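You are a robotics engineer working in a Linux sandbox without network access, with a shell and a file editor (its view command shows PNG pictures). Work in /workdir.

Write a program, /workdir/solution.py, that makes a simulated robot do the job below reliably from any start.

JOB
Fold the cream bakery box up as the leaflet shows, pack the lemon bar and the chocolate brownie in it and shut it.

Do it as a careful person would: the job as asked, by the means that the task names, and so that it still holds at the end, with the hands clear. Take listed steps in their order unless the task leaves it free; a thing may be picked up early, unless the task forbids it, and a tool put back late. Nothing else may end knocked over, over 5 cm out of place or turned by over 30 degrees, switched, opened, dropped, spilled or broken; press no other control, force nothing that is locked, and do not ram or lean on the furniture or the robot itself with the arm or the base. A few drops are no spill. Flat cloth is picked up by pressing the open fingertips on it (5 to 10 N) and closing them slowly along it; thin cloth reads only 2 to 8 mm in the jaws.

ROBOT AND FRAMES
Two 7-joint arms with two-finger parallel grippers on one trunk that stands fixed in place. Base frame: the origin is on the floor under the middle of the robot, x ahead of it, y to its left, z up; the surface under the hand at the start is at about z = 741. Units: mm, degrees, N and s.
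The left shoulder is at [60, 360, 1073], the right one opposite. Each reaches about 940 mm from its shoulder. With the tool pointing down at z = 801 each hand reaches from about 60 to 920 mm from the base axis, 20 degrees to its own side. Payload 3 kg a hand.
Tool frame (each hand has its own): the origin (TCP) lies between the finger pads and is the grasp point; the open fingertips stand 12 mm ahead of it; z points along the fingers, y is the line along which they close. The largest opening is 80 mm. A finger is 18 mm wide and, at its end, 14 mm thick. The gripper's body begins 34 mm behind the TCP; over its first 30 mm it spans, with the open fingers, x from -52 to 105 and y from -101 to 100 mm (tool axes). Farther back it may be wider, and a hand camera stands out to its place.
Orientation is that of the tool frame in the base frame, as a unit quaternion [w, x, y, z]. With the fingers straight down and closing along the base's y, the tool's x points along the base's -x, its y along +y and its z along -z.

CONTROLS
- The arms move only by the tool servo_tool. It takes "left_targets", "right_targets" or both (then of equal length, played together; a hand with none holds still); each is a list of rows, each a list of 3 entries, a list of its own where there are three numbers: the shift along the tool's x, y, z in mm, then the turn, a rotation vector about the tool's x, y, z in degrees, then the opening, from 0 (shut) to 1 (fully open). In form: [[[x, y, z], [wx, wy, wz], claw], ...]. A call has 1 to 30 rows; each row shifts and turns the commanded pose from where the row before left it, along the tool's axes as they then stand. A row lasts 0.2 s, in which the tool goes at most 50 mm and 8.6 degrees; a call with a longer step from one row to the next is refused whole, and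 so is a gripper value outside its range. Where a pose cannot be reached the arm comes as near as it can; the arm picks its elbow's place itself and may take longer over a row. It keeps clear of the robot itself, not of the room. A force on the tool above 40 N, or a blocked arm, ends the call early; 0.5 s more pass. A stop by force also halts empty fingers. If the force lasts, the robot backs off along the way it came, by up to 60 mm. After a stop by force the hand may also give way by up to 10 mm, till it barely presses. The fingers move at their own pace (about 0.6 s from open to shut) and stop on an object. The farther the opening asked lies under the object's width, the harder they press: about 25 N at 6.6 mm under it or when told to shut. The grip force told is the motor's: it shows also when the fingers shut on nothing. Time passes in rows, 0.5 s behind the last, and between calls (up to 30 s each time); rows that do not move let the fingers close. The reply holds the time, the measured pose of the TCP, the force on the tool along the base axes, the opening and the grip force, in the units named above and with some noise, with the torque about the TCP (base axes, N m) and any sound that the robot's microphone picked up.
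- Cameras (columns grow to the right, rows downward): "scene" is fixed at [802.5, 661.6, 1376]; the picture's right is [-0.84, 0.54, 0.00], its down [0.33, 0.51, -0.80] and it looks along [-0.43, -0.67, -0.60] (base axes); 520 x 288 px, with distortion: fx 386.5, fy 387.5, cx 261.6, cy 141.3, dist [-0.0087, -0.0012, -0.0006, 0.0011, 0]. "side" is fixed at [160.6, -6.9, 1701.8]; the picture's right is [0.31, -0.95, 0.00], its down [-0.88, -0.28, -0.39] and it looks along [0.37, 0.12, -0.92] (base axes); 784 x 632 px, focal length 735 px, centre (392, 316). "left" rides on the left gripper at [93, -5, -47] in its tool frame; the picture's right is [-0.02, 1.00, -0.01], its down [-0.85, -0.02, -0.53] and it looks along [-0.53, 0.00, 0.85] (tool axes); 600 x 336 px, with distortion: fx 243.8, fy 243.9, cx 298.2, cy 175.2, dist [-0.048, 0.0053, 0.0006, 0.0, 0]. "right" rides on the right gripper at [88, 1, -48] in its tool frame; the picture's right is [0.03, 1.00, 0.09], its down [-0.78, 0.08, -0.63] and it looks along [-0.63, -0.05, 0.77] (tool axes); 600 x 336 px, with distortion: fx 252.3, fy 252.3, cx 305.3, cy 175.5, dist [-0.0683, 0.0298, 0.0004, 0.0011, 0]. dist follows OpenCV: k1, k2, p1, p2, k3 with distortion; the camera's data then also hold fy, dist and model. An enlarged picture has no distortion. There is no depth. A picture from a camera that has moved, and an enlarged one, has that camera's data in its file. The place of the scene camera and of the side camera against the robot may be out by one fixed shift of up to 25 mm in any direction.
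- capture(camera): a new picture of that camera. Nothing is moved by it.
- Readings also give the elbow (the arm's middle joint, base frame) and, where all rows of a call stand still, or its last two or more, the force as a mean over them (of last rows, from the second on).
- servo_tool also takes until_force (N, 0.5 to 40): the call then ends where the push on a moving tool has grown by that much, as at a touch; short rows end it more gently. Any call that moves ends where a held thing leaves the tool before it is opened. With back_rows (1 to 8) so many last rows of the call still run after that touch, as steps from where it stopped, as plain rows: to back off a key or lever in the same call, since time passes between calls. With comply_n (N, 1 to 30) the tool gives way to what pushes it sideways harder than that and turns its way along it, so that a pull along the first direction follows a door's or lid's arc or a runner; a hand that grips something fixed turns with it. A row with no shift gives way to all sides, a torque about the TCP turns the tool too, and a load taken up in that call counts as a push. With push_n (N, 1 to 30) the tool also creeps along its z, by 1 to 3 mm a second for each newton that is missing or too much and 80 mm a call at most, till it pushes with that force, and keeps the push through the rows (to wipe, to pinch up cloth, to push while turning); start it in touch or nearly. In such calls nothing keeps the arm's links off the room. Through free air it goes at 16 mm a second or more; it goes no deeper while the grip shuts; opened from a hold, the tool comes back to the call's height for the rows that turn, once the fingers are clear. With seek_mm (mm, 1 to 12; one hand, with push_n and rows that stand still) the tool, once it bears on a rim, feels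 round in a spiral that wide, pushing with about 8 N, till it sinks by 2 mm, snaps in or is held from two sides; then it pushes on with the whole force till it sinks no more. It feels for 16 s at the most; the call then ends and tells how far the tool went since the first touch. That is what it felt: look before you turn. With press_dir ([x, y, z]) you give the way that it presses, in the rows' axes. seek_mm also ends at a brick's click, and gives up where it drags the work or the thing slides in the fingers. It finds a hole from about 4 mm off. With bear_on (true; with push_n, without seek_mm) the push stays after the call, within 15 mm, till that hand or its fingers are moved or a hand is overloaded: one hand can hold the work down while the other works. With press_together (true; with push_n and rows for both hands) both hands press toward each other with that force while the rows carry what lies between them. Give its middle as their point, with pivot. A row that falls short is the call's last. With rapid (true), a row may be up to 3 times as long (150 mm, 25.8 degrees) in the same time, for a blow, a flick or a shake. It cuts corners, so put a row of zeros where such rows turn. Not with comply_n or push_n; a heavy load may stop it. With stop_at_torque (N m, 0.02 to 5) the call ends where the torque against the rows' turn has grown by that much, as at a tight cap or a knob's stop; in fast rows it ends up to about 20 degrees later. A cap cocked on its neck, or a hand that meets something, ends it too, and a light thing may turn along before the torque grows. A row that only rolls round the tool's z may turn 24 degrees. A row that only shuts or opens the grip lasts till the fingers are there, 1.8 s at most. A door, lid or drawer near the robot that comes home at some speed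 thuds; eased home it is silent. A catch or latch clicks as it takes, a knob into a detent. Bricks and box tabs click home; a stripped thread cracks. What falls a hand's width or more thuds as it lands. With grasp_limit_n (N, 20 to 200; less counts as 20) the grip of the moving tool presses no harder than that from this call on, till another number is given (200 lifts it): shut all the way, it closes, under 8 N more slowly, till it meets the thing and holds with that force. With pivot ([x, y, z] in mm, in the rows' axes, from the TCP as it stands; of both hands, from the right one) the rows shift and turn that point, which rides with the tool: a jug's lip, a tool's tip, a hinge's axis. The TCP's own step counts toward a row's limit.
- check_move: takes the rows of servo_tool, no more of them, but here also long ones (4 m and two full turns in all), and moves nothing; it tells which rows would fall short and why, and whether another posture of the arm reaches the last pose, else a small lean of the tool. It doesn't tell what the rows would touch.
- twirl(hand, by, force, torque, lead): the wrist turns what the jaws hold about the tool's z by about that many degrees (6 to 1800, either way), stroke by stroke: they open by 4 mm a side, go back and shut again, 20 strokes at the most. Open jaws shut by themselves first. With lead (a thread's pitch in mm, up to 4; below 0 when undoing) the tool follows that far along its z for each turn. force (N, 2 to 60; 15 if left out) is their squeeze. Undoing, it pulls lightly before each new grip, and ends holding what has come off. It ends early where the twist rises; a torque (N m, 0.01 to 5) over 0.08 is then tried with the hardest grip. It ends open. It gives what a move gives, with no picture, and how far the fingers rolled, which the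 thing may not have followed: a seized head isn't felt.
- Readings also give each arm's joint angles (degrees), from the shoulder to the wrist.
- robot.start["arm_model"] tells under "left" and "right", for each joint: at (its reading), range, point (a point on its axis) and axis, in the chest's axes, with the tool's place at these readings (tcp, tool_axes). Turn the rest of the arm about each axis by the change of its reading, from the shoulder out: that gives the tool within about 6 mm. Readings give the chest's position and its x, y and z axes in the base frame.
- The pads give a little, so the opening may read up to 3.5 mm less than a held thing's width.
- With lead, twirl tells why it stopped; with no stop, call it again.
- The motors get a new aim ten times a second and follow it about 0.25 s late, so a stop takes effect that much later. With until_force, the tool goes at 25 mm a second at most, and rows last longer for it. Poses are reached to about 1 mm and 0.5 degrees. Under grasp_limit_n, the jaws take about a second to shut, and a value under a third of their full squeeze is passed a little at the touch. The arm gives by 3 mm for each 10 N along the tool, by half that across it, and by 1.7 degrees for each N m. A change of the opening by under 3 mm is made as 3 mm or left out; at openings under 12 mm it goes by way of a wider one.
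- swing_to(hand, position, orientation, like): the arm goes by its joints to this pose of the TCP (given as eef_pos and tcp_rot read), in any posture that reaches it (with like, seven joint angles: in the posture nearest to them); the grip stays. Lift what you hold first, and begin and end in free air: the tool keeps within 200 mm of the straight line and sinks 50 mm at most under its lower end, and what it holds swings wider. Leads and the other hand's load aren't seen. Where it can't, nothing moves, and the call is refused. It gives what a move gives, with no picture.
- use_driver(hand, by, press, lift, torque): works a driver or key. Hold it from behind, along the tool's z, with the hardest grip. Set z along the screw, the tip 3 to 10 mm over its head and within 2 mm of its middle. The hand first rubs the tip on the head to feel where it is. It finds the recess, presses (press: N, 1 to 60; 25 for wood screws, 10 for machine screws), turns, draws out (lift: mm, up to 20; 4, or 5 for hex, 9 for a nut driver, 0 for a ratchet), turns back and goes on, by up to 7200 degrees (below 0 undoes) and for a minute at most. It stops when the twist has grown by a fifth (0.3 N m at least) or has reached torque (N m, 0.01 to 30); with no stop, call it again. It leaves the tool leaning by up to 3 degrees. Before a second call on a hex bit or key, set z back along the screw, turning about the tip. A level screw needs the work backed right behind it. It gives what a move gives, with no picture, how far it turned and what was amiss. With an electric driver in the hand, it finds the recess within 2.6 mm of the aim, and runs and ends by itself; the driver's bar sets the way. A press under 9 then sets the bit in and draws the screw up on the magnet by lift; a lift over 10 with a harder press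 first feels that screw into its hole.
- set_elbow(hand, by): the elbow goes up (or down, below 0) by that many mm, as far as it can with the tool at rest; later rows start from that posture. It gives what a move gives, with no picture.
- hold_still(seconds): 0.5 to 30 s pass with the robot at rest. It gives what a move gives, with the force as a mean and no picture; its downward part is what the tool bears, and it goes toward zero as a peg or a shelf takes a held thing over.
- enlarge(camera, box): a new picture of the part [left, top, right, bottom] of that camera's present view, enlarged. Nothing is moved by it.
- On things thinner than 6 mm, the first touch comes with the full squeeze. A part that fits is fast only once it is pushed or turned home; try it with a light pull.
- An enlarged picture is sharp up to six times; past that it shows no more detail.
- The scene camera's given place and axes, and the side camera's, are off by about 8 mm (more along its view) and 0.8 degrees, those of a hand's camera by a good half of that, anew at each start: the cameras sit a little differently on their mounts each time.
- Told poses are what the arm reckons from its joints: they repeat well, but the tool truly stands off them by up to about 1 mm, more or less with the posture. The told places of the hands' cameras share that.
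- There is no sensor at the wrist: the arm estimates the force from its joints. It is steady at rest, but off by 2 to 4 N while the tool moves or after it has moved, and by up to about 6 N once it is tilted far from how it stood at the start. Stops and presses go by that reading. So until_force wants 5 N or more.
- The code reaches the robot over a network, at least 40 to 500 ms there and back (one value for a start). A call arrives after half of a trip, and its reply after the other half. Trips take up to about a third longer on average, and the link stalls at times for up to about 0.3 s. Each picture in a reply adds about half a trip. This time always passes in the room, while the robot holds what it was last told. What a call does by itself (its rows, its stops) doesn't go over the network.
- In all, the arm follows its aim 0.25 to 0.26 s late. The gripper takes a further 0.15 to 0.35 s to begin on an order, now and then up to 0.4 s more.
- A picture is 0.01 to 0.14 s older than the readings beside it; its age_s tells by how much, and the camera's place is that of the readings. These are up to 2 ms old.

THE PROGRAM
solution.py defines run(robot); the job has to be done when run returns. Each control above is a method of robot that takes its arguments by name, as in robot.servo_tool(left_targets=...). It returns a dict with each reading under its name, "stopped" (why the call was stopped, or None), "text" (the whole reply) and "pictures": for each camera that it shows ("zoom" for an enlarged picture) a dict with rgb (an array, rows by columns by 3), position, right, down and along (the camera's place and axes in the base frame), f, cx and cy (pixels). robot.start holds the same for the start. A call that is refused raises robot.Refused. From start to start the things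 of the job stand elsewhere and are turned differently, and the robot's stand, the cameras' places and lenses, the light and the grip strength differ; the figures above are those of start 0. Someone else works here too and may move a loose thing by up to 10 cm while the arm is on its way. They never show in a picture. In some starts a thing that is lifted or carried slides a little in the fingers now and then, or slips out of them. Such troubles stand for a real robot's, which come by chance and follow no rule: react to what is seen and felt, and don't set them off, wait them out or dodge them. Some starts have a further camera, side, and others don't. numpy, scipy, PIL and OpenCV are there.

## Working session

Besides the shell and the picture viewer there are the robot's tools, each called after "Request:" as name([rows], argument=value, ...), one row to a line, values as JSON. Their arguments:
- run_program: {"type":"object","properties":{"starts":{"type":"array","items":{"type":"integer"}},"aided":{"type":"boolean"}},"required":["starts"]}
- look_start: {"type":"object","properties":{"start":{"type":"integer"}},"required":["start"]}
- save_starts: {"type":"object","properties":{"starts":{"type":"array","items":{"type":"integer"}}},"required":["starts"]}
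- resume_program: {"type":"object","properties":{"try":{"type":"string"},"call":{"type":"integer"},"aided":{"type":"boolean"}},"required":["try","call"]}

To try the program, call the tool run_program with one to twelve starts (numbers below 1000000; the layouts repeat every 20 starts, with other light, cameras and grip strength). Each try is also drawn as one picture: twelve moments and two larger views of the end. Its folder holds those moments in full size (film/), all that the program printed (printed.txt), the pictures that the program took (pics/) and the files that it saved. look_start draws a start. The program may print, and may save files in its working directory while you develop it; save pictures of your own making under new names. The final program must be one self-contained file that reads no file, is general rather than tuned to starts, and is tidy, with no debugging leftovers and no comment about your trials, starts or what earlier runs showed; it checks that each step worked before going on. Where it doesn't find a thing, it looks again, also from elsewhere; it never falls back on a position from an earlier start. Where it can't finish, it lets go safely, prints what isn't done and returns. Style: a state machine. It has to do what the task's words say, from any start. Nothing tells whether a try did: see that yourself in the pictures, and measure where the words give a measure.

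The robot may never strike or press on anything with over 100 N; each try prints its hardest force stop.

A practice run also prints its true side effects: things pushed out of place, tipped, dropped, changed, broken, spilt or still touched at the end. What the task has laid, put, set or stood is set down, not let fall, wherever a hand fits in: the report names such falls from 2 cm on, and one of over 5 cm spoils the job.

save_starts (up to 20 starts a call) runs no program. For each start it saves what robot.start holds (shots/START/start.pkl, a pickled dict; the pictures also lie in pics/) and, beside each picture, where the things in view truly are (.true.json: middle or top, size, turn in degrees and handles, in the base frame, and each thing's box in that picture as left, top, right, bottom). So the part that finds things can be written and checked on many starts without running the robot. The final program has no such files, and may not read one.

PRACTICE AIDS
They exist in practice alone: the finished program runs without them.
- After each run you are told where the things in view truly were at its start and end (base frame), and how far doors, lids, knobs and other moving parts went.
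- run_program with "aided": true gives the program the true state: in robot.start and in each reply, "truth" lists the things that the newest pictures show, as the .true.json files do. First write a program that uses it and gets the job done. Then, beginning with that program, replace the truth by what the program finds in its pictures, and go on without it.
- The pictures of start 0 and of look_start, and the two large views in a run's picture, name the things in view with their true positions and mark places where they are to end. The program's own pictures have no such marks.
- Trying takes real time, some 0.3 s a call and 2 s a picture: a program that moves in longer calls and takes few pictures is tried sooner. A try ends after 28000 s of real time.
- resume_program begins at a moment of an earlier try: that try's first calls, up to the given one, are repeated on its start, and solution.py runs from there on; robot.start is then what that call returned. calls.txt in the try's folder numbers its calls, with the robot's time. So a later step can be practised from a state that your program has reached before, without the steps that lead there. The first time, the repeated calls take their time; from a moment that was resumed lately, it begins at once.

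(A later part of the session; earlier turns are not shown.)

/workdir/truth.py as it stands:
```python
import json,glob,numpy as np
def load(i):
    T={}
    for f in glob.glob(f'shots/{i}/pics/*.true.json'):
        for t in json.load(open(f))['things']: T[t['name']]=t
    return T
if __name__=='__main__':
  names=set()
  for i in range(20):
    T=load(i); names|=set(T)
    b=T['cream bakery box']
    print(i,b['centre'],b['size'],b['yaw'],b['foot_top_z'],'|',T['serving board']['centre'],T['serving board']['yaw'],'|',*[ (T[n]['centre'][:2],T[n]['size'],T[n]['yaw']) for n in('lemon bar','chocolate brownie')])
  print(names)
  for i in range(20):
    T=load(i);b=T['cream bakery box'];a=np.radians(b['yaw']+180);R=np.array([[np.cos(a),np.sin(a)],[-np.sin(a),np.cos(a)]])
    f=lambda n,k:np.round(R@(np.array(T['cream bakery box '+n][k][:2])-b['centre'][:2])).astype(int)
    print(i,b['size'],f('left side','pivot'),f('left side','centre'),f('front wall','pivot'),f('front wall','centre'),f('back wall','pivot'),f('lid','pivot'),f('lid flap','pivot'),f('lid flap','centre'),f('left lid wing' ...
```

```bash
cd /workdir && cat src/f_pack.py src/g_job2.py src/h_run.py; cat harness.py mk.sh sm.sh ed.py
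```

```text
    def look_for_bars(self, wanted):
        """Look from two sides where the bars were last seen, then farther round and on the way to the box."""
        last = np.mean([self.bars[name][:2] if name in self.bars else self.table.bars_at for name in wanted], 0)
        looks = (last, 210, 130), (last, 320, 190), ((last + self.place[:2]) / 2, 300, 190), (self.place[:2], 250, 130)
        for least, (centre, height, reach) in product((BAR_SURE, BAR_LIKELY), looks):
            views = []
            for yaw in (-170, -70):
                views += self.views_from(left=in_reach(LEFT, centre + 40 * down(yaw)[:2, 0], self.place[3] + height, down(yaw)))
            bars = find_bars(views, centre, reach, (self.place[3] + BOARD + 1, self.place[3] + CARD), least)
            if all(name in bars for name in wanted):
                return self.bars.update({name: bars[name] for name in wanted})
        raise Trouble("the " + " or the ".join(wanted) + " was not found")

    def finger_room(self, name, offset):
        """Room for each finger that holds this bar `offset` off its middle, up to the other bar and the box's walls."""
        bar = self.bars[name]
        walls = [np.r_[apply(placed(*self.place), [u, v, 0])[:2], self.place[2:], *size]
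                 for u, v, *size in ((-81.5, 0, 5, 150), (81.5, 0, 5, 150), (0, 73.5, 163, 10), (0, -73.5, 163, 5))]
        others = walls + [other for other in self.bars.values() if other is not bar]
        fingers = [[(offset + x, s * (bar[5] / 2 + y), 0) for x in (-9, 0, 9) for y in (4, 9, FINGER)] for s in (-1, 1)]
        return np.array([min(distance(apply(placed(*bar[:4]), finger), other) for other in others) for finger in fingers])

    def in_box(self, bar):
        return apply(inv(placed(*self.place)), footprint(bar)).reshape(-1, 3)

    def lies_in_box(self, bar):
        return (abs(self.in_box(bar)[:, :2] + [0, 4]) < [73, 67]).all()

    def pack_bar(self, count):
        """Move the bar that is easier to take into the box, which then has to hold `count` bars."""
        self.doubtful = []
        self.make_room(FOR_LID)
        arms, wanted = self.arms, [name for name in (LEMON, BROWNIE) if name not in self.packed]
        arms.go(RIGHT, in_reach(RIGHT, self.place[:2] + [20, -270], self.place[3] + 230, down(45)))
        self.look_for_bars(wanted)
        name, offset = max(((name, offset) for name in wanted for offset in (0, -10, 10)),
                           key=lambda grasp: min(*self.finger_room(*grasp), 4 if grasp[1] else 40))
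        bar, room = self.bars[name], self.finger_room(name, offset)
        if room.min() < 0:
            if not self.lies_in_box(bar):
                raise Trouble(f"there is no room for the fingers beside the {name}")
            return self.count_bars(count)
        play = np.maximum(room - 4, 2)
        play = np.minimum(play, 27 - min(*play, 13.5))
        width, u = bar[5] + 1, -36.0
        for taken in self.packed.values():
            u = max(34, taken.max() + width / 2 + 18) if taken.mean() < 0 else min(-34, taken.min() - width / 2 - 18)

        def over_bar(z):
            xy = apply(placed(*bar[:4]), [offset, (play[1] - play[0]) / 2, 0])[:2]
            return pose([*xy, self.place[3] + z + TIP[2]], down(wrap(bar[2] + 110, 180) - 110))

        arms.hover(left=(over_bar(HOVER), min(80, width + play.sum())))
        if scores([arms.view(LEFT)], block_shape(bar[4:]), bar[:4], blur=1.5).item() < SEEN:
            raise Trouble(f"the {name} is no longer where it was")
        arms.go(LEFT, over_bar(BOARD + GRIP_HEIGHT), step=4, until_force=10)
        self.taken_from = arms.aim[LEFT]
        self.grip_softly(width)
        arms.go(LEFT, over_bar(CARRY + GRIP_HEIGHT), step=8)
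        middle = apply(inv(arms.aim[LEFT]), [*bar[:2], self.place[3] + CARRY]) * [1, 0, 1]
        self.check_grip(name)
        arms.go(LEFT, self.at([u, -3, CARRY], down(-90), middle), step=12, turn=4)
        self.check_place()
        self.check_grip(name)
        arms.go(LEFT, self.at([u, -3, CARD + 1], down(-90), middle), step=4)
        arms.grip(LEFT, arms.opening[LEFT] + 7)
        self.taken_from = None
        arms.go(LEFT, self.raised(arms.aim[LEFT]), step=5)
        self.count_bars(count)

    def count_bars(self, count):
        seen = find_bars(self.look(), self.place[:2], 60, [self.place[3] + CARD + 1], BAR_SURE)
        self.bars.update(seen)
        self.packed = {name: self.in_box(bar)[:, 0] for name, bar in seen.items() if self.lies_in_box(bar)}
        if len(self.packed) < count:
            raise Trouble("a bar is missing from the box")

    def grip_softly(self, width):
        """Close a little farther each time until the jaws press with 2 to 3 N.

        Jaws that meet a thing during a move pinch it hard for a moment, so they start from wide and arrive after the move.
        """
        arms, T, wide, opening = self.arms, self.arms.aim[LEFT], self.arms.opening[LEFT], width - 2
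        while opening > width - 11:
            arms.go(LEFT, shifted(T, [0, 0, 1]), opening=wide, grasp_limit_n=20)
            arms.wait(0.5)
            arms.go(LEFT, T, opening=opening)
            arms.wait(1)
            squeeze = self.mean_squeeze()
            if squeeze > 2:
                return
            opening -= min(3, (2.8 - squeeze) / BAR_STIFFNESS)
        raise Trouble("nothing is between the fingers")

    def mean_squeeze(self):
        readings = []
        for _ in range(3):
            self.arms.wait(0.5)
            readings.append(self.arms.squeeze(LEFT))
        return np.mean(readings)

    def holds_bar(self):
        return self.arms.squeeze(LEFT) > 0.8 or self.mean_squeeze() > 0.6

    def check_grip(self, name):
        if not self.holds_bar():
            raise Trouble(f"the {name} is not in the fingers")

    def hold_front(self, right):
        """Hold the tray down by its front wall, with the right hand at the given waypoint."""
        self.doubtful = ["back"]
        self.approach(left=self.holder(ON_RIM[:2], rot("y", -10) @ down(-90), ON_RIM[2]), right=right)
        self.press(LEFT, 9)

    def raise_lid(self):
        """Pinch the far wing and swing the lid up about the floor's back crease, which sets that crease."""
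        self.make_room(FOR_LID)
        arms = self.arms

        def pinch(back, inward=22.5, u=77):
            return self.at([u, *lid_point(back, 0, 96, inward)], rot("x", 15 - back) @ down(90), (0, 0, 0))

        if self.angle("back") < 19:
            start, self.bent["back"] = max(0, self.angle("back")), self.bent.get("back", 59) + 6
            self.hold_front((pinch(start, u=84), 56))
            arms.go(RIGHT, (pinch(start), 24), step=1.5)
            arms.grip(RIGHT, 0)
            arms.go(RIGHT, *map(pinch, np.linspace(start, self.bent["back"], 24)), step=12)
            arms.wait(3)
            arms.go(RIGHT, *map(pinch, np.linspace(self.bent["back"], 28, 8)), step=20)
            arms.grip(RIGHT, 60)
            arms.go(RIGHT, pinch(28, 80))
            self.folds.update(back=26)
            self.look("back")
        if self.angle("back") < 19:
            raise Trouble("the lid does not stay up")

    def lower_lid(self):
        """Push the lid over with the right hand's body, then squeeze the wings in and lead them into the tray."""
        arms, opening = self.arms, 26
        if self.wings_caught():
            return

        def push(back, lid, below=18):
            p = lid_point(back, lid, 143.2 - below, -1.5) if back + lid >= 90 else lid_point(back, lid, 143.2, -1.5) - [0, below]
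            return self.at([108, *p], down(90), (-24, opening / 2 + FINGER, -34))

        def palm(s, lid, u, lean=14, lift=0):
            """The palm lies on the lid's corner, with the inner fingertip at u."""
            corner = lid_point(90, lid, 144.7, -1.5) + [-4, lift]
            contact = (0, opening / 2 + FINGER + (u - 78 + 49 * sin(lean)) / cos(lean), -37)
            return self.at([s * 78, *corner], rot("y", s * lean) @ down(90 * s), contact)

        def palms(*points, step):
            arms.move({hand: [palm(s, *p) for p in points] for s, hand in HAND_ON.items()}, step=step)

        start, behind = push(22, 0), -20 * placed(*self.place)[:3, 1]
        self.hold_front((shifted(start, [0, 0, 120]), opening))
        arms.go(RIGHT, shifted(start, behind + [0, 0, 80]), shifted(start, behind), start, step=20)
        arms.go(RIGHT, *[push(*p) for p in ((30, 2), (40, 8), (50, 10), (62, 12), (75, 14), (87, 20), (90, 34))], step=6)
        arms.go(RIGHT, push(90, 36, 0), palm(1, 36, 108, 0), palm(1, 36, 106), step=4, turn=3)
        arms.rise(LEFT, self.place[3] + 82)
        arms.go(LEFT, (self.at([-160, 72, 90], down(-90)), opening), palm(-1, 36, 160, lift=6), palm(-1, 36, 106, lift=4), step=15, turn=3)
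        palms((36, 92), (36, 71), step=2)
        palms((44, 71), (52, 71), (60, 71), step=3)
        palms((60, 100), (60, 108, 14, 15), step=4)
        palms((60, 120, 14, 70), step=10)
        self.folds.update({"back": 90, "lid": 61, ("wing", -1): 86, ("wing", 1): 86})
        self.look("back")
        if not self.wings_caught():
            self.folds.update({("wing", s): 56 for s in HAND_ON})
            raise Trouble("the wings did not stay in the tray")

    def wings_caught(self):
        return self.angle("back") > 78 and self.angle("back") + self.angle("lid") > 140

    def shut_lid(self):
        """One finger stands as a shoehorn on the front wall while the other hand presses the lid down."""
        arms = self.arms
        if not self.wings_caught():
            return "lower the lid"

        def horn(v, z):
            return self.at([-45, v, z], rot("x", -30) @ down(-90) @ rot("x", 3), (-9, 47, TIP[2]))

        def thumb(lid, lift=0):
            return self.at([30, *lid_point(90, lid, 115, -1.5) + [0, lift]], down(90) @ rot("x", 4) @ rot("y", 2), (-9, 54, TIP[2]))

        arms.go(LEFT, self.at([-110, 110, 150], down(-90), OUTER), horn(100, 66), horn(78, 58), step=15, opening=80)
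        arms.go(LEFT, horn(64, 56), step=2)
        arms.land(LEFT, horn(64, 49))
        arms.go(RIGHT, thumb(60, 25), step=15, opening=80)
        arms.go(RIGHT, thumb(68), step=4)
        arms.go(RIGHT, thumb(74), thumb(81), step=2)
        arms.go(LEFT, horn(66, 58), horn(110, 80), self.at([-200, 120, HOVER], down(-90)), step=15)
        arms.go(RIGHT, thumb(88), thumb(91.5), step=2)
        arms.go(RIGHT, thumb(90, 10), step=2)
        self.folds.update(lid=90)
        self.look("back")
        if self.angle("back") + self.angle("lid") < 176:
            raise Trouble("the lid is not down")

    def stand_back(self):
        with suppress(Trouble, self.arms.robot.Refused):
            self.arms.move({hand: [in_reach(hand, T[:2, 3], max(T[2, 3], 1000), T[:3, :3])] for hand, T in self.arms.aim.items()})
        for s, hand in HAND_ON.items():
            with suppress(Trouble, self.arms.robot.Refused):
                self.arms.go(hand, (pose([430, -430 * s, 1100], down(45 * s)), 80))


# ------------------------------------------------------------------ the state machine

STATES = {
    "find the box": (Job.survey,),
    "fold the near side": (Job.fold_side, -1),
    "fold the far side": (Job.fold_side, 1),
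    "fold the far front ear": (Job.fold_ear, 1, 1),
    "fold the far back ear": (Job.fold_ear, 1, -1),
    "fold the near front ear": (Job.fold_ear, -1, 1),
    "fold the near back ear": (Job.fold_ear, -1, -1),
    "lock the front wall": (Job.fold_front,),
    "fold the near wing": (Job.fold_wing, -1),
    "fold the far wing": (Job.fold_wing, 1),
    "fold the flap": (Job.fold_flap,),
    "pack the first bar": (Job.pack_bar, 1),
    "pack the second bar": (Job.pack_bar, 2),
    "raise the lid": (Job.raise_lid,),
    "lower the lid": (Job.lower_lid,),
    "shut the lid": (Job.shut_lid,),
}
TRIES = 5


def enter(job, state):
    """Do a state's work and return the next state."""
    work, *arguments = STATES[state]
    order = list(STATES) + [None]
    return work(job, *arguments) or order[order.index(state) + 1]


def run(robot):
    job, state, failures = Job(robot), next(iter(STATES)), dict.fromkeys(STATES, 0)
    while state:
        try:
            if failures[state] and job.table:
                job.look(*job.doubtful)
            state = enter(job, state)
        except (Trouble, robot.Refused) as trouble:
            failures[state] += 1
            print(f"Could not {state}: {trouble}.")
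            job.let_go()
            if failures[state] == TRIES:
                print("Not done: " + ", ".join(list(STATES)[list(STATES).index(state):]) + ".")
                break
    job.stand_back()


# ---- dev harness
import pickle as _pk, sys as _sys, glob as _glob, time as _time, traceback as _tb
_sys.path.insert(0,'/workdir');import arm as _arm
_log=open('log.txt','w')
def log(*a): print(*a,file=_log,flush=True)
np.set_printoptions(precision=1,suppress=True,linewidth=200)
_K={'left side':('side',1),'right side':('side',-1),'left front ear':('ear',1,1),'right front ear':('ear',-1,1),'left back ear':('ear',1,-1),'right back ear':('ear',-1,-1),'front wall':'front','wall top':'rim','inner wall':'inner','back wall':'back','lid':'lid','lid flap':'flap','left lid wing':('wing',1),'right lid wing':('wing',-1)}
_nm=lambda k:k[:2] if isinstance(k,str) else k[0][0]+''.join('+' if x>0 else '-' for x in k[1:])
_fm=lambda v,n=1:','.join(f'{x:.{n}f}' for x in v)
class _Stop(BaseException): pass
class _P:
    def __init__(s,r):
        _CUR[0]=s;s._r=r;s.start=dict(r.start);s.Refused=r.Refused;s.n=0;s.job=None;s.truth={};s.now={};s.last={};s.t=r.start['time_s']
        s.start.setdefault('arm_model',None);s.state=''
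    def tplace(s):
        b=s.truth.get('cream bakery box')
        return None if b is None else np.array([*b['centre'][:2],wrap(b['yaw']+180),b['centre'][2]-1.5])
    def tf(s): return {v:s.truth[k]['now'] for k,v in _K.items() if k in s.truth}
    def __getattr__(s,name):
        def call(**kw):
            r=getattr(s._r,name)(**kw);s.n+=1;s.t=r.get('time_s',s.t)
            s.now={t['name'].replace('cream bakery box ',''):t for t in r.get('truth',[])};s.truth.update(s.now)
            f=_sys._getframe(1);st=[]
            while f.f_code.co_name not in('enter','_run','run'):
                if f.f_code.co_name not in('go','move','<listcomp>'): st.append(f'{f.f_code.co_name}:{f.f_lineno-f.f_code.co_firstlineno}')
                f=f.f_back
            j=s.job;a=j.arms;t=f"{s.n} {name[:5]} {'<'.join(st[:2])}"
            if name=='capture':
                h=kw['camera'];c=dict(r['pictures'][h]);c['rgb']=cv2.imencode('.png',np.asarray(c['rgb']))[1]
                _pk.dump(dict(n=s.n,pic=c,hand=h,tool=a.measured(h),o=a.width(h),truth=dict(s.truth),state=s.state,mounts=dict(a.mounts),place=None if j.place is None else j.place.copy(),folds=dict(j.folds),tplace=s.tplace(),tf=s.tf(),by=st),open('views.pkl','ab'))
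                return r
            a.reading=r;B=inv(placed(*j.place)) if j.place is not None else np.eye(4)
            for h in HANDS:
                if h+'_targets' in kw or kw.get('hand')==h or norm(a.lag(h))>1:
                    t+=f" {h[0].upper()}({_fm((B@a.measured(h))[:3,3],0)}) e({_fm(B[:3,:3]@a.lag(h))}) F({_fm(B[:3,:3]@r[h+'_force'],0)}) w{a.width(h):.1f}/{a.opening[h]:.1f}/{a.squeeze(h):.1f}"
            if name=='hold_still' and a.squeeze(LEFT)>0.2: t+=f" Lw{a.width(LEFT):.1f}/{a.opening[LEFT]:.1f}/{a.squeeze(LEFT):.1f}"
            if name=='swing_to': t+=' j'+_fm(r[kw['hand']+'_joint angles'],0)
            g=_arm.gap(r['left_joint angles'],r['right_joint angles'])
            if g[0]<14 and not {g[1],g[2]}<={'m7','hand','box','cam'}: t+=f" !gap{g} j3 {r['left_joint angles'][2]} {r['right_joint angles'][2]}"
            cur={_nm(k):round(v) for k,v in s.tf().items()}
            if s.tplace() is not None: cur['box']=_fm(s.tplace()[:3],0)+f"t{s.truth['cream bakery box']['tilt']}"
            for k in('lemon bar','chocolate brownie'):
                if k in s.truth: b=s.truth[k];cur[k[:3]]=_fm([*b['centre'],b['yaw'],b['tilt']],0)
            t+=' '+' '.join(f'{k}={v}' for k,v in cur.items() if s.last.get(k,0)!=v);s.last=cur
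            for l in r['text'].split('\n'):
                if any(w in l for w in('heard','short','could not')): t+=' !'+l[:160]
            if r['stopped']: t+=' !STOP '+r['stopped'][:110]
            log(t);return r
        return call
_run,_enter,_fit,_fb=run,enter,find_box,find_bars
def find_box(views,place,folds,creases):
    p=_CUR[0];t=_time.time();r=_fit(views,place,folds,creases);tp=p.tplace();tf=p.tf()
    log('# fit',r[0]>SEEN,_fm(r[1]),'' if tp is None else 'err '+_fm(r[1]-tp),'s%.2f'%r[0],' '.join(f'{_nm(k)}={v:.0f}'+(f'/{tf[k]:.0f}' if k in tf else '') for k,v in r[2].items()),'%.1fs'%(_time.time()-t));return r
def find_bars(views,*a):
    r=_fb(views,*a);log('#  bars',*[f"{k[:3]} {_fm(b,0)} s{scores(views,block_shape(b[4:]),b[:4]).item():.2f}" for k,b in r.items()]);return r
_CUR=[None]
def enter(job,state):
    p=job.arms.robot;a=job.arms
    if p.job is None:
        p.job=job
        if p.t>0:
            for f in sorted(_glob.glob('/workdir/runs/*/state_*.pkl'))[::-1]:
                if abs(float(f.split('_')[-1][:-4])-p.t)<4:
                    d=_pk.load(open(f,'rb'))
                    if all(np.allclose(d['pos'][h],p.start[h+'_eef_pos'],atol=1) for h in HANDS):
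                        tb=Tabletop.__new__(Tabletop);vars(tb).update(d['table']);vars(job).update(d['job'],table=tb);vars(a).update(d['arms']);state=RESUME_STATE or d['state'];p.n=d['n'];p.truth=d['truth'];log('# resumed',f);return state
            else: raise _Stop
    p.state=state;log(f'# == {state} (call {p.n}, t {p.t:.0f})')
    if job.table is not None:
        _pk.dump(dict(n=p.n,state=state,truth=p.truth,pos={h:a.reading[h+'_eef_pos'] for h in HANDS},table={k:v for k,v in vars(job.table).items() if k!='cells'},job={k:v for k,v in vars(job).items() if k not in('arms','table')},arms={k:v for k,v in vars(a).items() if k not in('robot','reading')}),open(f'state_{p.n}_{p.t:.1f}.pkl','wb'))
    if state==STOP_AT:
        EXTRA(job);raise _Stop
    try: return _enter(job,state)
    except Exception as e:
        log('# TROUBLE',repr(e),[f'{f.name}' for f in _tb.extract_tb(e.__traceback__)][2:],a.reading['left_joint angles'],a.reading['right_joint angles']);raise
def run(robot):
    try: _run(_P(robot))
    except _Stop: pass
STOP_AT=RESUME_STATE=None
EXTRA=lambda job:None
def load_job(robot,f):
    p=_P(robot);job=Job(p);p.job=job;d=_pk.load(open(_glob.glob('/workdir/runs/'+f)[0],'rb'));a=job.arms
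    tb=Tabletop.__new__(Tabletop);vars(tb).update(d['table']);vars(job).update(d['job'],table=tb);a.mounts,a.model=d['arms']['mounts'],d['arms']['model'];return job
cd /workdir; cat src/*.py harness.py $1 > solution.py; python3 -m py_compile solution.py
for d in /workdir/runs/$1*; do echo ${d##*/}; grep -E "^#|!|^  check" $d/log.txt | python3 -c "
import sys,re
st='';gap=set()
for l in sys.stdin:
    l=l.rstrip()
    if l.startswith('# =='): st=l[5:].replace('fold the ','').split(', t')[0]+') ';continue
    if l.startswith('  check'):
        if float(l.split()[1])>0.5: continue
    elif l.startswith('# fit'):
        w=l.split();o=[]
        if 'err' in w and max(abs(float(x)) for x in w[5].split(','))>2.4: o+=w[4:6]
        for x in w[2:]:
            m=re.match(r'(.+)=(-?\d+)/(-?\d+)$',x)
            if m and m[1]!='in' and abs(int(m[2])-int(m[3]))>7: o.append(x)
            if re.match(r's-?[\d.]+$',x) and float(x[1:])<0.7: o.append(x)
        if not o: continue
        l='fit '+' '.join(o)
    elif l.startswith(chr(35)+chr(32)*2+'bars'):
        if min([float(x) for x in re.findall(r' s([0-9.]+)',l)] or [0])>1: continue
    elif 'TROUBLE' in l: l=l[10:].split('] [')[0]
    elif '!' in l:
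        k=l.split()[2]
        if '!gap' in l and (k in gap or int(l.split('!gap(')[1].split(',')[0])>3): continue
        if 'left the tool' in l and 'front' in k: continue
        gap.add(k);l=' '.join(l.split()[:3:2])+' '+l[l.index('!'):]
    print('  '+st+l[:170]);st=''
"; done
def edit(p,*pairs):
    s=open('/workdir/src/'+p).read()
    for a,b in pairs:
        if isinstance(a,tuple):
            i=s.index(a[0]);j=s.index(a[1],i) if a[1] else len(s);s=s[:i]+b+s[j:]
        else:
            assert a in s,a;s=s.replace(a,b)
    open('/workdir/src/'+p,'w').write(s)
```

```bash
cd /workdir && for s in 66 67; do echo $s; awk '/== lock the front/{f=1} /== fold the near wing/{f=0} f' runs/072_start$s/log.txt | grep -v "swing\|hover\|views_from" | cut -c1-230 | head -48; done
```

```text
66
# == lock the front wall (call 173, t 390)
174 servo approach:3<fold_front:16 L(-68,293,77) e(0.3,-0.7,0.1) F(-0,-0,1) w13.8/14.0/0.0 R(63,-42,77) e(-0.2,-0.2,0.2) F(1,-1,1) w79.4/80.0/0.1 
181 servo approach:8<fold_front:16 L(-0,194,28) e(-0.0,-0.3,0.7) F(1,-0,1) w13.8/14.0/0.0 R(63,-41,26) e(0.4,0.4,0.5) F(-0,-0,0) w79.4/80.0/0.1 
182 servo land:2<fold_front:17 L(-0,194,17) e(-0.0,-0.3,0.2) F(-0,-1,0) w13.8/14.0/0.0 
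183 servo land:4<land:3 L(0,194,14) e(0.4,-0.5,3.3) F(-4,0,7) w13.6/14.0/0.0 
184 servo land:4<press:2 L(0,194,14) e(0.4,-0.5,3.3) F(-2,0,6) w13.4/14.0/0.0 R(63,-42,18) e(0.2,0.2,7.3) F(-2,-4,21) w79.6/80.0/0.5 box=494,-194,-35t0
185 servo lift_edge:3<fold_front:20 L(-0,188,14) e(0.2,3.3,1.1) F(-1,7,3) w11.8/14.0/0.0 R(63,-41,18) e(0.2,0.3,7.2) F(-2,-4,22) w79.6/80.0/0.3 box=495,-194,-35t0
186 servo lift_edge:11<fold_front:20 L(0,159,74) e(0.8,0.8,0.2) F(0,-1,1) w13.8/14.0/0.1 R(63,-42,18) e(0.4,0.2,7.2) F(-1,-4,22) w79.6/80.0/0.2 fr=3 ri=7 in=-1
187 servo lift_edge:13<fold_front:20 L(0,191,22) e(0.4,0.5,0.2) F(-1,0,2) w13.8/14.0/0.1 R(63,-41,18) e(0.5,0.4,7.2) F(-1,-3,21) w79.4/80.0/0.0 
188 servo fold_front:21 L(0,140,69) e(0.2,0.2,0.2) F(-2,-0,2) w13.8/14.0/0.0 R(63,-41,18) e(0.5,0.4,7.3) F(-1,-3,21) w79.4/80.0/0.0 fr=6 ri=21
189 servo fold_front:22 L(0,78,63) e(0.1,0.2,0.4) F(-1,1,1) w44.8/44.0/0.1 R(64,-41,18) e(0.5,0.7,7.3) F(-1,-3,21) w79.4/80.0/0.1 
190 servo fold_front:26 L(-0,64,46) e(-0.1,0.4,0.4) F(-1,-1,1) w35.8/35.0/0.0 R(64,-41,18) e(0.5,0.7,7.3) F(-1,-2,21) w79.4/80.0/0.1 
191 servo fold_front:27 R(130,-90,77) e(-0.3,0.3,-0.1) F(-1,0,1) w79.4/80.0/0.1 
192 servo fold_front:28 L(1,64,23) e(0.6,0.8,-0.5) F(-0,1,1) w25.8/26.0/0.2 
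193 servo fold_front:29 L(0,71,26) e(0.3,0.5,0.2) F(-1,-0,-0) w13.8/14.0/0.1 
194 servo fold_front:31 L(1,71,27) e(0.6,0.5,0.2) F(-0,1,-1) w13.8/14.0/0.1 
195 servo grip:1<fold_front:32 L(1,71,27) e(0.6,0.5,0.1) F(-1,0,-1) w9.5/9.4/0.0 
196 servo land:4<fold_front:33 L(0,71,20) e(0.5,0.5,0.4) F(-1,0,0) w9.5/9.4/0.1 
197 servo grip:1<fold_front:36 L(0,71,21) e(0.4,0.6,0.5) F(-1,0,-1) w13.4/14.0/0.0 
198 servo fold_front:31 L(0,71,27) e(0.3,0.5,-0.2) F(-1,0,2) w13.4/14.0/0.1 
199 servo grip:1<fold_front:32 L(1,72,27) e(0.6,0.7,-0.1) F(-1,0,1) w9.0/9.0/0.1 
200 servo land:4<fold_front:33 L(1,72,20) e(0.7,0.7,0.3) F(-1,-1,1) w9.0/9.0/0.2 
201 servo grip:1<fold_front:36 L(1,72,20) e(0.7,0.7,0.4) F(-1,-1,1) w14.0/14.0/0.0 
202 servo fold_front:31 L(1,71,27) e(0.7,0.6,-0.4) F(-0,-1,1) w14.0/14.0/0.0 
203 servo grip:1<fold_front:32 L(1,71,27) e(0.7,0.6,-0.4) F(-0,-1,1) w10.0/9.6/0.0 
204 servo land:4<fold_front:33 L(0,71,20) e(0.4,0.6,0.4) F(-0,-1,1) w10.0/9.6/0.1 
205 servo grip:1<fold_front:36 L(0,71,20) e(0.4,0.6,-0.4) F(-0,-1,1) w14.0/14.0/0.0 
206 servo fold_front:31 L(1,71,27) e(1.1,0.6,0.3) F(0,1,1) w14.0/14.0/0.0 
207 servo grip:1<fold_front:32 L(1,71,27) e(1.0,0.5,0.1) F(0,0,1) w8.2/8.6/0.1 
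208 servo land:4<fold_front:33 L(0,71,20) e(0.5,0.5,-0.1) F(-1,1,1) w8.2/8.6/0.1 
209 servo grip:1<fold_front:36 L(0,71,20) e(0.5,0.5,0.0) F(-1,1,1) w14.2/14.0/0.0 
210 servo fold_front:31 L(0,71,27) e(0.4,0.6,-0.1) F(-1,0,0) w14.2/14.0/0.0 
211 servo grip:1<fold_front:32 L(0,71,27) e(0.4,0.6,-0.2) F(-1,0,0) w10.1/9.2/0.0 
212 servo land:4<fold_front:33 L(0,71,20) e(0.2,0.7,0.0) F(-1,0,1) w10.1/9.2/0.2 
213 servo grip:1<fold_front:36 L(0,71,20) e(0.2,0.7,0.1) F(-1,0,1) w14.2/14.0/0.0 
214 servo fold_front:31 L(0,71,27) e(0.4,0.6,0.4) F(-1,0,0) w14.2/14.0/0.1 
215 servo grip:1<fold_front:32 L(0,71,27) e(0.2,0.6,0.1) F(-0,0,0) w8.2/8.0/0.1 
216 servo land:4<fold_front:33 L(0,71,20) e(0.5,0.4,0.1) F(-2,1,1) w8.2/8.0/0.2 
217 servo grip:1<fold_front:36 L(0,71,20) e(0.4,0.3,0.1) F(-2,1,1) w14.2/14.0/0.1 
218 servo grip:1<fold_front:37 L(0,71,20) e(0.4,0.3,0.1) F(-2,1,0) w24.2/24.0/0.1 
219 servo withdraw:4<look:2 L(-69,170,77) e(-0.2,0.5,0.2) F(-1,-1,0) w24.2/24.0/0.2 R(130,-90,77) e(-0.2,-0.0,-0.2) F(-0,0,1) w79.4/80.0/0.1 
# fit True 494.4,-193.5,-34.9,742.0 err -0.6,0.5,0.1,-0.5 s0.77 s-=89/83 e--=88/85 e-+=90/86 s+=89/86 e+-=86/85 e++=90/84 fr=6/6 in=10/-1 4.0s
# TROUBLE Trouble('the tabs are not in their slots') ['fold_front'] [23.8, 16.9, 23.9, 120.0, -9.7, 44.9, -81.3] [3.2, 0.2, 1.1, 141.5, 0.3, 38.3, -41.0]
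# fit True 494.2,-193.5,-34.9,742.0 err -0.8,0.5,0.1,-0.5 s0.77 s-=89/83 e--=88/85 e-+=90/86 s+=89/86 e+-=86/85 e++=90/84 fr=7/6 in=8/-1 3.4s
# == lock the front wall (call 229, t 520)
230 servo approach:3<fold_front:16 L(-69,293,77) e(0.0,0.5,0.2) F(-0,0,0) w13.9/14.0/0.0 R(64,-42,77) e(0.6,-0.2,-0.1) F(1,0,2) w79.4/80.0/0.0 
237 servo approach:8<fold_front:16 L(-0,195,28) e(0.1,0.6,0.4) F(-1,-0,1) w13.9/14.0/0.0 R(63,-42,26) e(-0.2,0.3,0.2) F(0,0,2) w79.4/80.0/0.1 
238 servo land:2<fold_front:17 L(0,195,17) e(0.6,0.6,-0.0) F(-1,-0,0) w13.9/14.0/0.1 
67
# == lock the front wall (call 207, t 378)
208 servo approach:3<fold_front:16 L(-34,309,77) e(0.5,-0.6,-0.0) F(-0,-0,-2) w13.9/14.0/0.1 R(63,-42,77) e(0.1,0.0,-0.1) F(2,-2,1) w79.9/80.0/0.1 
215 servo approach:8<fold_front:16 L(-0,194,27) e(0.2,-0.5,-0.4) F(0,-1,-1) w13.9/14.0/0.1 R(63,-42,25) e(-0.4,0.2,-0.5) F(2,-1,-1) w79.9/80.0/0.0 
216 servo land:2<fold_front:17 L(-0,194,17) e(-0.1,-0.1,0.2) F(0,-0,-2) w13.9/14.0/0.0 
217 servo land:4<land:3 L(-0,194,14) e(0.2,-0.5,3.2) F(-3,-0,8) w13.7/14.0/0.0 
218 servo land:4<press:2 L(-0,194,14) e(0.2,-0.5,3.2) F(-2,-0,7) w13.7/14.0/0.1 R(63,-41,18) e(-0.0,0.4,7.4) F(2,-5,20) w79.7/80.0/0.1 
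219 servo lift_edge:3<fold_front:20 L(-0,188,14) e(-0.1,3.1,1.2) F(-0,7,3) w12.5/14.0/0.0 R(63,-41,18) e(0.0,0.5,7.4) F(2,-5,20) w79.7/80.0/0.1 
220 servo lift_edge:11<fold_front:20 L(-1,158,73) e(-0.3,0.3,-0.3) F(1,-1,-1) w13.9/14.0/0.2 R(63,-42,18) e(-0.0,0.3,7.4) F(1,-5,20) w79.7/80.0/0.0 fr=3 ri=6 in=-1 box=419,-74,-16t0
221 servo lift_edge:13<fold_front:20 L(-1,191,22) e(-0.7,0.3,0.2) F(1,-1,1) w13.9/14.0/0.0 R(63,-41,18) e(-0.0,0.4,7.4) F(1,-5,20) w79.7/80.0/0.1 e--=84
222 servo fold_front:21 L(-0,139,69) e(-0.3,-0.4,0.4) F(0,-1,-1) w13.9/14.0/0.0 R(63,-41,18) e(-0.0,0.4,7.4) F(2,-5,19) w79.7/80.0/0.0 fr=6 ri=23
223 servo fold_front:22 L(-1,78,63) e(-0.5,0.2,0.5) F(-1,-1,0) w43.9/44.0/0.2 R(63,-41,18) e(0.0,0.6,7.4) F(1,-4,20) w79.7/80.0/0.1 
224 servo fold_front:26 L(-0,64,46) e(-0.1,0.1,0.5) F(1,-0,-1) w34.8/35.0/0.1 R(63,-41,18) e(-0.0,0.7,7.4) F(1,-4,20) w79.7/80.0/0.1 
225 servo fold_front:27 R(129,-90,77) e(-0.5,-0.5,-0.3) F(1,-1,-1) w79.9/80.0/0.0 
226 servo fold_front:28 L(-0,63,23) e(-0.1,0.0,-0.3) F(1,-1,-1) w25.0/26.0/0.1 
227 servo fold_front:29 L(0,71,26) e(0.1,-0.2,0.3) F(-0,-2,-2) w13.9/14.0/0.0 
228 servo fold_front:31 L(-0,70,27) e(-0.2,-0.2,0.4) F(0,-1,-2) w13.9/14.0/0.0 
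229 servo grip:1<fold_front:32 L(-0,70,27) e(-0.2,-0.2,0.4) F(0,-1,-2) w9.8/9.4/0.0 
230 servo land:4<fold_front:33 L(-0,70,20) e(-0.3,-0.3,-0.0) F(0,-1,-0) w9.8/9.4/0.1 
231 servo grip:1<fold_front:36 L(-0,70,20) e(-0.3,-0.3,-0.1) F(0,-1,-0) w13.9/14.0/0.0 
232 servo fold_front:31 L(-0,70,27) e(-0.2,-0.2,-0.0) F(1,-1,-3) w13.9/14.0/0.0 
233 servo grip:1<fold_front:32 L(-0,70,27) e(-0.1,-0.2,0.1) F(1,-1,-3) w9.8/9.0/0.1 
234 servo land:4<fold_front:33 L(0,71,20) e(0.0,0.3,-0.2) F(1,-1,0) w9.8/9.0/0.1 
235 servo grip:1<fold_front:36 L(0,71,20) e(0.0,0.3,-0.1) F(1,-1,0) w13.9/14.0/0.0 
236 servo fold_front:31 L(0,71,27) e(0.1,-0.0,-0.0) F(1,-1,-2) w13.9/14.0/0.1 
237 servo grip:1<fold_front:32 L(0,71,27) e(0.1,-0.0,-0.1) F(1,-1,-2) w9.6/9.6/0.2 
238 servo land:4<fold_front:33 L(-0,71,20) e(-0.2,-0.0,0.2) F(1,-1,-1) w9.6/9.6/0.0 
239 servo grip:1<fold_front:36 L(-0,71,20) e(-0.2,-0.0,0.3) F(0,-1,-1) w13.4/14.0/0.0 
240 servo fold_front:31 L(0,70,27) e(0.1,-0.3,-0.0) F(0,-0,-2) w13.4/14.0/0.1 
241 servo grip:1<fold_front:32 L(0,70,27) e(0.1,-0.4,-0.0) F(-1,-1,-2) w9.1/8.6/0.1 
242 servo land:4<fold_front:33 L(-0,70,20) e(-0.2,-0.2,-0.1) F(0,-0,-1) w9.1/8.6/0.1 
243 servo grip:1<fold_front:36 L(-0,70,20) e(-0.2,-0.3,-0.1) F(0,-0,-1) w14.2/14.0/0.1 
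244 servo fold_front:31 L(-0,70,27) e(-0.1,-0.4,-0.4) F(-0,-1,-2) w14.2/14.0/0.1 
245 servo grip:1<fold_front:32 L(-0,70,27) e(-0.0,-0.5,-0.4) F(-0,-1,-2) w10.1/9.2/0.0 
246 servo land:4<fold_front:33 L(0,70,20) e(0.2,-0.5,-0.0) F(1,-1,-1) w10.1/9.2/0.1 
247 servo grip:1<fold_front:36 L(1,71,20) e(0.8,0.1,-0.1) F(2,-2,-1) w14.2/14.0/0.0 
248 servo fold_front:31 L(0,71,26) e(0.4,-0.0,-0.5) F(0,-1,-2) w14.2/14.0/0.0 
249 servo grip:1<fold_front:32 L(0,71,27) e(0.4,-0.0,-0.4) F(0,-1,-2) w8.2/8.0/0.0 
250 servo land:4<fold_front:33 L(0,71,20) e(0.4,0.1,-0.0) F(1,-1,0) w8.2/8.0/0.0 
251 servo grip:1<fold_front:36 L(0,71,20) e(0.4,0.1,-0.0) F(1,-1,0) w14.2/14.0/0.1 
252 servo grip:1<fold_front:37 L(0,71,20) e(0.4,0.1,-0.0) F(1,-1,0) w24.2/24.0/0.1 
253 servo withdraw:4<look:2 L(-34,186,77) e(-0.3,-0.2,-0.0) F(1,-2,-1) w24.2/24.0/0.0 R(129,-90,77) e(-0.6,-0.2,-0.3) F(1,-1,-1) w79.9/80.0/0.1 
# fit True 417.8,-74.1,-16.4,738.2 err -1.2,-0.1,-0.4,-0.3 s0.65 s-=90/84 e--=87/84 e-+=90/84 s+=113/87 e+-=74/91 e++=90/86 fr=5/6 in=12/-1 3.6s
# TROUBLE Trouble('the tabs are not in their slots') ['fold_front'] [28.7, -4.7, 15.2, 148.0, 2.2, 36.5, -92.8] [23.3, -6.4, -1.9, 150.3, -0.5, 36.1, -23.1]
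# fit True 417.7,-74.1,-16.4,738.2 err -1.3,-0.1,-0.4,-0.3 s0.64 s-=90/84 e--=87/84 e-+=90/84 s+=113/87 e+-=74/91 e++=90/86 fr=5/6 in=12/-1 3.6s
# == lock the front wall (call 263, t 491)
264 servo approach:3<fold_front:16 L(-35,310,77) e(-0.4,0.0,-0.3) F(1,-2,-1) w13.9/14.0/0.1 R(63,-42,77) e(-0.4,-0.6,-0.3) F(1,-3,-1) w79.9/80.0/0.1 
271 servo approach:8<fold_front:16 L(0,194,28) e(0.4,-0.2,0.4) F(-0,-0,-1) w13.9/14.0/0.1 R(63,-42,25) e(-0.3,0.2,-0.3) F(1,-1,0) w79.9/80.0/0.0 
272 servo land:2<fold_front:17 L(-0,195,17) e(-0.1,0.2,0.0) F(1,-1,-0) w13.9/14.0/0.1 
```

```bash
cd /workdir && cat t8.py mock.py mkmaps.py dv.py; ls runs | tail -30; ls shots; ls *.pkl
```

```text
from dv import *
import sys
for d in sys.argv[1:]:
  for dd in sorted(glob.glob('runs/'+d+'*')):
    R=loadviews(dd);print(dd)
    for a,b in zip(R,R[1:]):
        if b['n']==a['n']+1 and any('look:' in x for x in a['by']) and b['tplace'] is not None:
            vs=[mkview(a),mkview(b)];j=Job.__new__(Job);j.place=a['place'].copy();tf=dict(b['tf']);j.folds=dict(a['folds']);tf['inner']=(tf['rim']+tf['inner'])/2
            w,*g=STATES[a['state']];n=w.__name__
            c={'fold_side':('side',*g),'fold_ear':('ear',*g),'fold_front':'front','fold_wing':('wing',*g),'fold_flap':'flap'}.get(n,'back' if 'lid' in n else None)
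            if c is None: continue
            t=time.time();ok,j.place,j.folds=find_box(vs,j.place,j.folds,[c]);ok=round(ok,2);print(a['n'],ok,j.place-b['tplace'],c,[(round(j.angle(k)),round(tf[k])) for k in {c,CHAINED.get(c,c)}],round(time.time()-t,1))
import os;os.environ["OMP_NUM_THREADS"]=os.environ["OPENBLAS_NUM_THREADS"]="1"
exec(open("/workdir/dv.py").read())
import arm,sys
CH=np.array([0,0,1073.])
MAPS=pickle.load(open('maps.pkl','rb'))
class Mock:
    class Refused(Exception): pass
    def __init__(s):
        s.q={h:np.array(arm.AM[h]['at'],float) for h in HANDS};s.T={h:shifted(arm.fk(h,s.q[h])[0],CH) for h in HANDS}
        for h in HANDS: s.T[h][:3,:3]=spin(unspin(s.T[h][:3,:3]))
        s.o={h:80 for h in HANDS};s.rec={};s.t=0;s.state='';s.start=dict(s.read(),arm_model=arm.AM);s.verbose=False
    def read(s):
        r=dict(stopped=None,text='',time_s=s.t);r['chest position']=CH
        for h in HANDS:
            r.update({h+'_eef_pos':s.T[h][:3,3].copy(),h+'_tcp_rot':np.roll(Rotation.from_matrix(s.T[h][:3,:3]).as_quat(),1),h+'_grip_width':max(9,s.o[h]),h+'_gripper_force':4*('pack' in s.state),h+'_joint angles':s.q[h].copy(),h+'_force':np.zeros(3)})
        return r
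    def note(s,miss=0):
        f=sys._getframe(2);st=[]
        while f.f_code.co_name not in('enter','dry'):
            if f.f_code.co_name not in('go','move','<listcomp>'): st.append(f'{f.f_code.co_name}:{f.f_lineno-f.f_code.co_firstlineno}')
            f=f.f_back
        a,na=arm.balls(LEFT,s.q[LEFT]);b,nb=arm.balls(RIGHT,s.q[RIGHT]);D=norm(a[:,None,:3]-b[None,:,:3],axis=2)-a[:,None,3]-b[None,:,3]
        H=np.outer(np.isin(na,('hand','box','cam','m7')),np.isin(nb,('hand','box','cam','m7')))
        D=D-25*np.outer(np.isin(na,('hand','box','cam')),~np.isin(nb,('hand','box','cam','m7')))
        lim=min(np.min(np.r_[s.q[h]-np.array(arm.AM[h]['range'])[:,0],np.array(arm.AM[h]['range'])[:,1]-s.q[h]]) for h in HANDS)
        for k,M in(('arm',np.where(H,999,D)),('hand',np.where(H,D,999)),('lim',np.array([[lim]]))):
            i,j=np.unravel_index(M.argmin(),M.shape);v=(round(M[i,j]),na[i],nb[j],'<'.join(st[-2:]),s.q[LEFT].round(),s.q[RIGHT].round())
            if v[0]<s.rec.get((s.state,k),(999,))[0]: s.rec[s.state,k]=v
            if s.verbose and k=='arm': print(s.state,*v)
    def servo_tool(s,**kw):
        rows={h:kw[h+'_targets'] for h in HANDS if h+'_targets' in kw};n=len(next(iter(rows.values())));acc=0
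        for i in range(n):
            for h in rows:
                d,w,o=rows[h][i];s.T[h]=s.T[h]@pose(d,spin(w));s.o[h]=o*80;acc+=norm(d)+3*norm(w)
            if acc>25 or i==n-1:
                acc=0
                for h in rows: s.q[h]=arm.follow(h,s.q[h],shifted(s.T[h],-CH),1)
                s.note()
        s.t+=0.2*n+0.8;return s.read()
    def swing_to(s,hand,position,orientation,like):
        s.q[hand]=arm.follow(hand,like,shifted(s.T[hand],-CH),1);s.note();s.t+=1.2;return s.read()
    def hold_still(s,seconds): s.t+=seconds+.3;return s.read()
Arms.view=lambda s,h:None
find_box=lambda v,p,f,c:(1,p,f)
search=lambda v,s,p,*a:p
scores=lambda *a,**k:np.array(1.0)
def dry(n,verbose=None):
    global find_bars
    tb,p,T=MAPS[n];r=Mock();j=Job(r);j.table=Tabletop.__new__(Tabletop);vars(j.table).update(tb);j.place=p.copy();j.arms.clicks=2
    B={k:np.r_[T[m]['centre'][:2],T[m]['yaw'],p[3]+11,T[m]['size']] for k,m in((LEMON,'lemon bar'),(BROWNIE,'chocolate brownie'))}
    def find_bars(views,c,reach,levels,size):
        if reach>100: return {k:v for k,v in B.items() if k not in j.packed}
        return {k:np.r_[apply(placed(*j.place),[-35 if k in j.packed or not j.packed else 35,-3,0])[:2],j.place[2]+90,p[3]+4,B[k][4:]] for k in B if 'second' in r.state or k==LEMON}
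    r.state='start';j.look();pl={};r.rec={}
    for st in list(STATES)[1:]:
        r.state=st;r.verbose=verbose and verbose in st
        try: enter(j,st)
        except Trouble as e: print('  trouble',st,e)
        if 'first' in st: j.bars={k:v if k in j.packed else B[k] for k,v in j.bars.items()}
        pl.setdefault(tuple(j.place[:3].round().astype(int).tolist()),st.replace('fold the ','')[:9])
    o=[f"{st.replace('fold the ','')}:{k[0]}{v[0]}"+(f"[{v[1]},{v[2]}]" if k!='lim' and v[1:3]!=('m7','fb') else '')+'@'+v[3].split('<')[0] for (st,k),v in r.rec.items() if v[0]<dict(arm=LIM,hand=0,lim=2)[k] and (k!='hand' or 'look' in v[3] or 'room' in v[3] or 'withd' in v[3] or 'appr' in v[3])]
    print(n,' '.join(f'{v}{k}' for k,v in pl.items()).replace(', ',','),'\n    ','; '.join(o),flush=True)
LIM=18
if __name__=='__main__':
    from multiprocessing import Pool
    Pool(2).map(dry,[int(a) for a in sys.argv[1:]] or sorted(MAPS),1)
from dv import *
import os
from truth import load
flat=box_shape({});out=pickle.load(open('maps.pkl','rb')) if os.path.exists('maps.pkl') else {}
for d in sorted(glob.glob('runs/0[5-9]*_start*')+glob.glob('runs/1*_start*'))[::-1]:
    n=int(d[5:8]);s=int(d.split('start')[1])%20
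    if s in out or n<54: continue
    if n==54:
        V,T=pickle.load(open(d+'/views.pkl','rb'));M={h:np.zeros(6) for h in HANDS}
        vs=[View(c,c['hand'],c['tool'],80,M) for c in V];p=tplace(T['cream bakery box'])
        def model(q):
            M[LEFT],M[RIGHT]=q[:6],q[6:];return flat,placed(*p)
        snap(vs,model,np.zeros(12),[5,5,5,.6,.6,.6]*2)
    else:
        R=loadviews(d)
        if len(R)<9 or R[0]['n']>8: continue
        vs=[mkview(r,R[-1]['mounts']) for r in R[:8]];p=R[8]['place']
    out[s]=(vars(Tabletop(vs,p)),p,load(s))
pickle.dump(out,open('maps.pkl','wb'));print(sorted(out))
import glob,pickle,time
exec(''.join(open(f).read() for f in sorted(glob.glob('/workdir/src/*.py'))))
np.set_printoptions(precision=1,suppress=True,linewidth=200)
def draw(v,items,s=2,crop=None):
    im=cv2.resize(np.clip(v.rgb*(0.6+0.4*v.clear[...,None]),0,255).astype(np.uint8)[:,:,::-1],None,fx=s,fy=s,interpolation=cv2.INTER_CUBIC)
    for shape,T in items:
        C=inv(v.camera())@T
        for p in v.pixels(apply(C,shape.points[shape.visible(inv(C)[:3,3])])):
            x,y=np.round((p+.5)*s-.5).astype(int)
            if 0<=x<im.shape[1] and 0<=y<im.shape[0]: im[y,x]=(0,0,255)
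    return im
def tplace(b): return np.array([*b['centre'][:2],wrap(b['yaw']+180),b['foot_top_z'][0]])
def loadviews(d):
    out=[];f=open(d+'/views.pkl','rb')
    while True:
        try: r=pickle.load(f)
        except EOFError: return out
        r['pic']['rgb']=cv2.imdecode(r['pic']['rgb'],1);out.append(r)
def mkview(r,M=None): return View(r['pic'],r['hand'],r['tool'],r['o'],r['mounts'] if M is None else M)
def grid(ims,n):
    ims=ims+[ims[0]*0]*(-len(ims)%n)
    return np.vstack([np.hstack(ims[i:i+n]) for i in range(0,len(ims),n)])
061_start15
062_start15
063_start42
063_start48
063_start51
063_start55
064_start51
065_start51
066_start51
067_start51
068_start51
069_start51
070_start51
071_start42
071_start44
071_start48
071_start55
072_start60
072_start61
072_start62
072_start63
072_start64
072_start65
072_start66
072_start67
073_start60
073_start61
073_start62
073_start66
074_start60
0
1
10
11
12
13
14
15
16
17
18
19
2
3
4
5
6
7
8
9
maps.pkl
```

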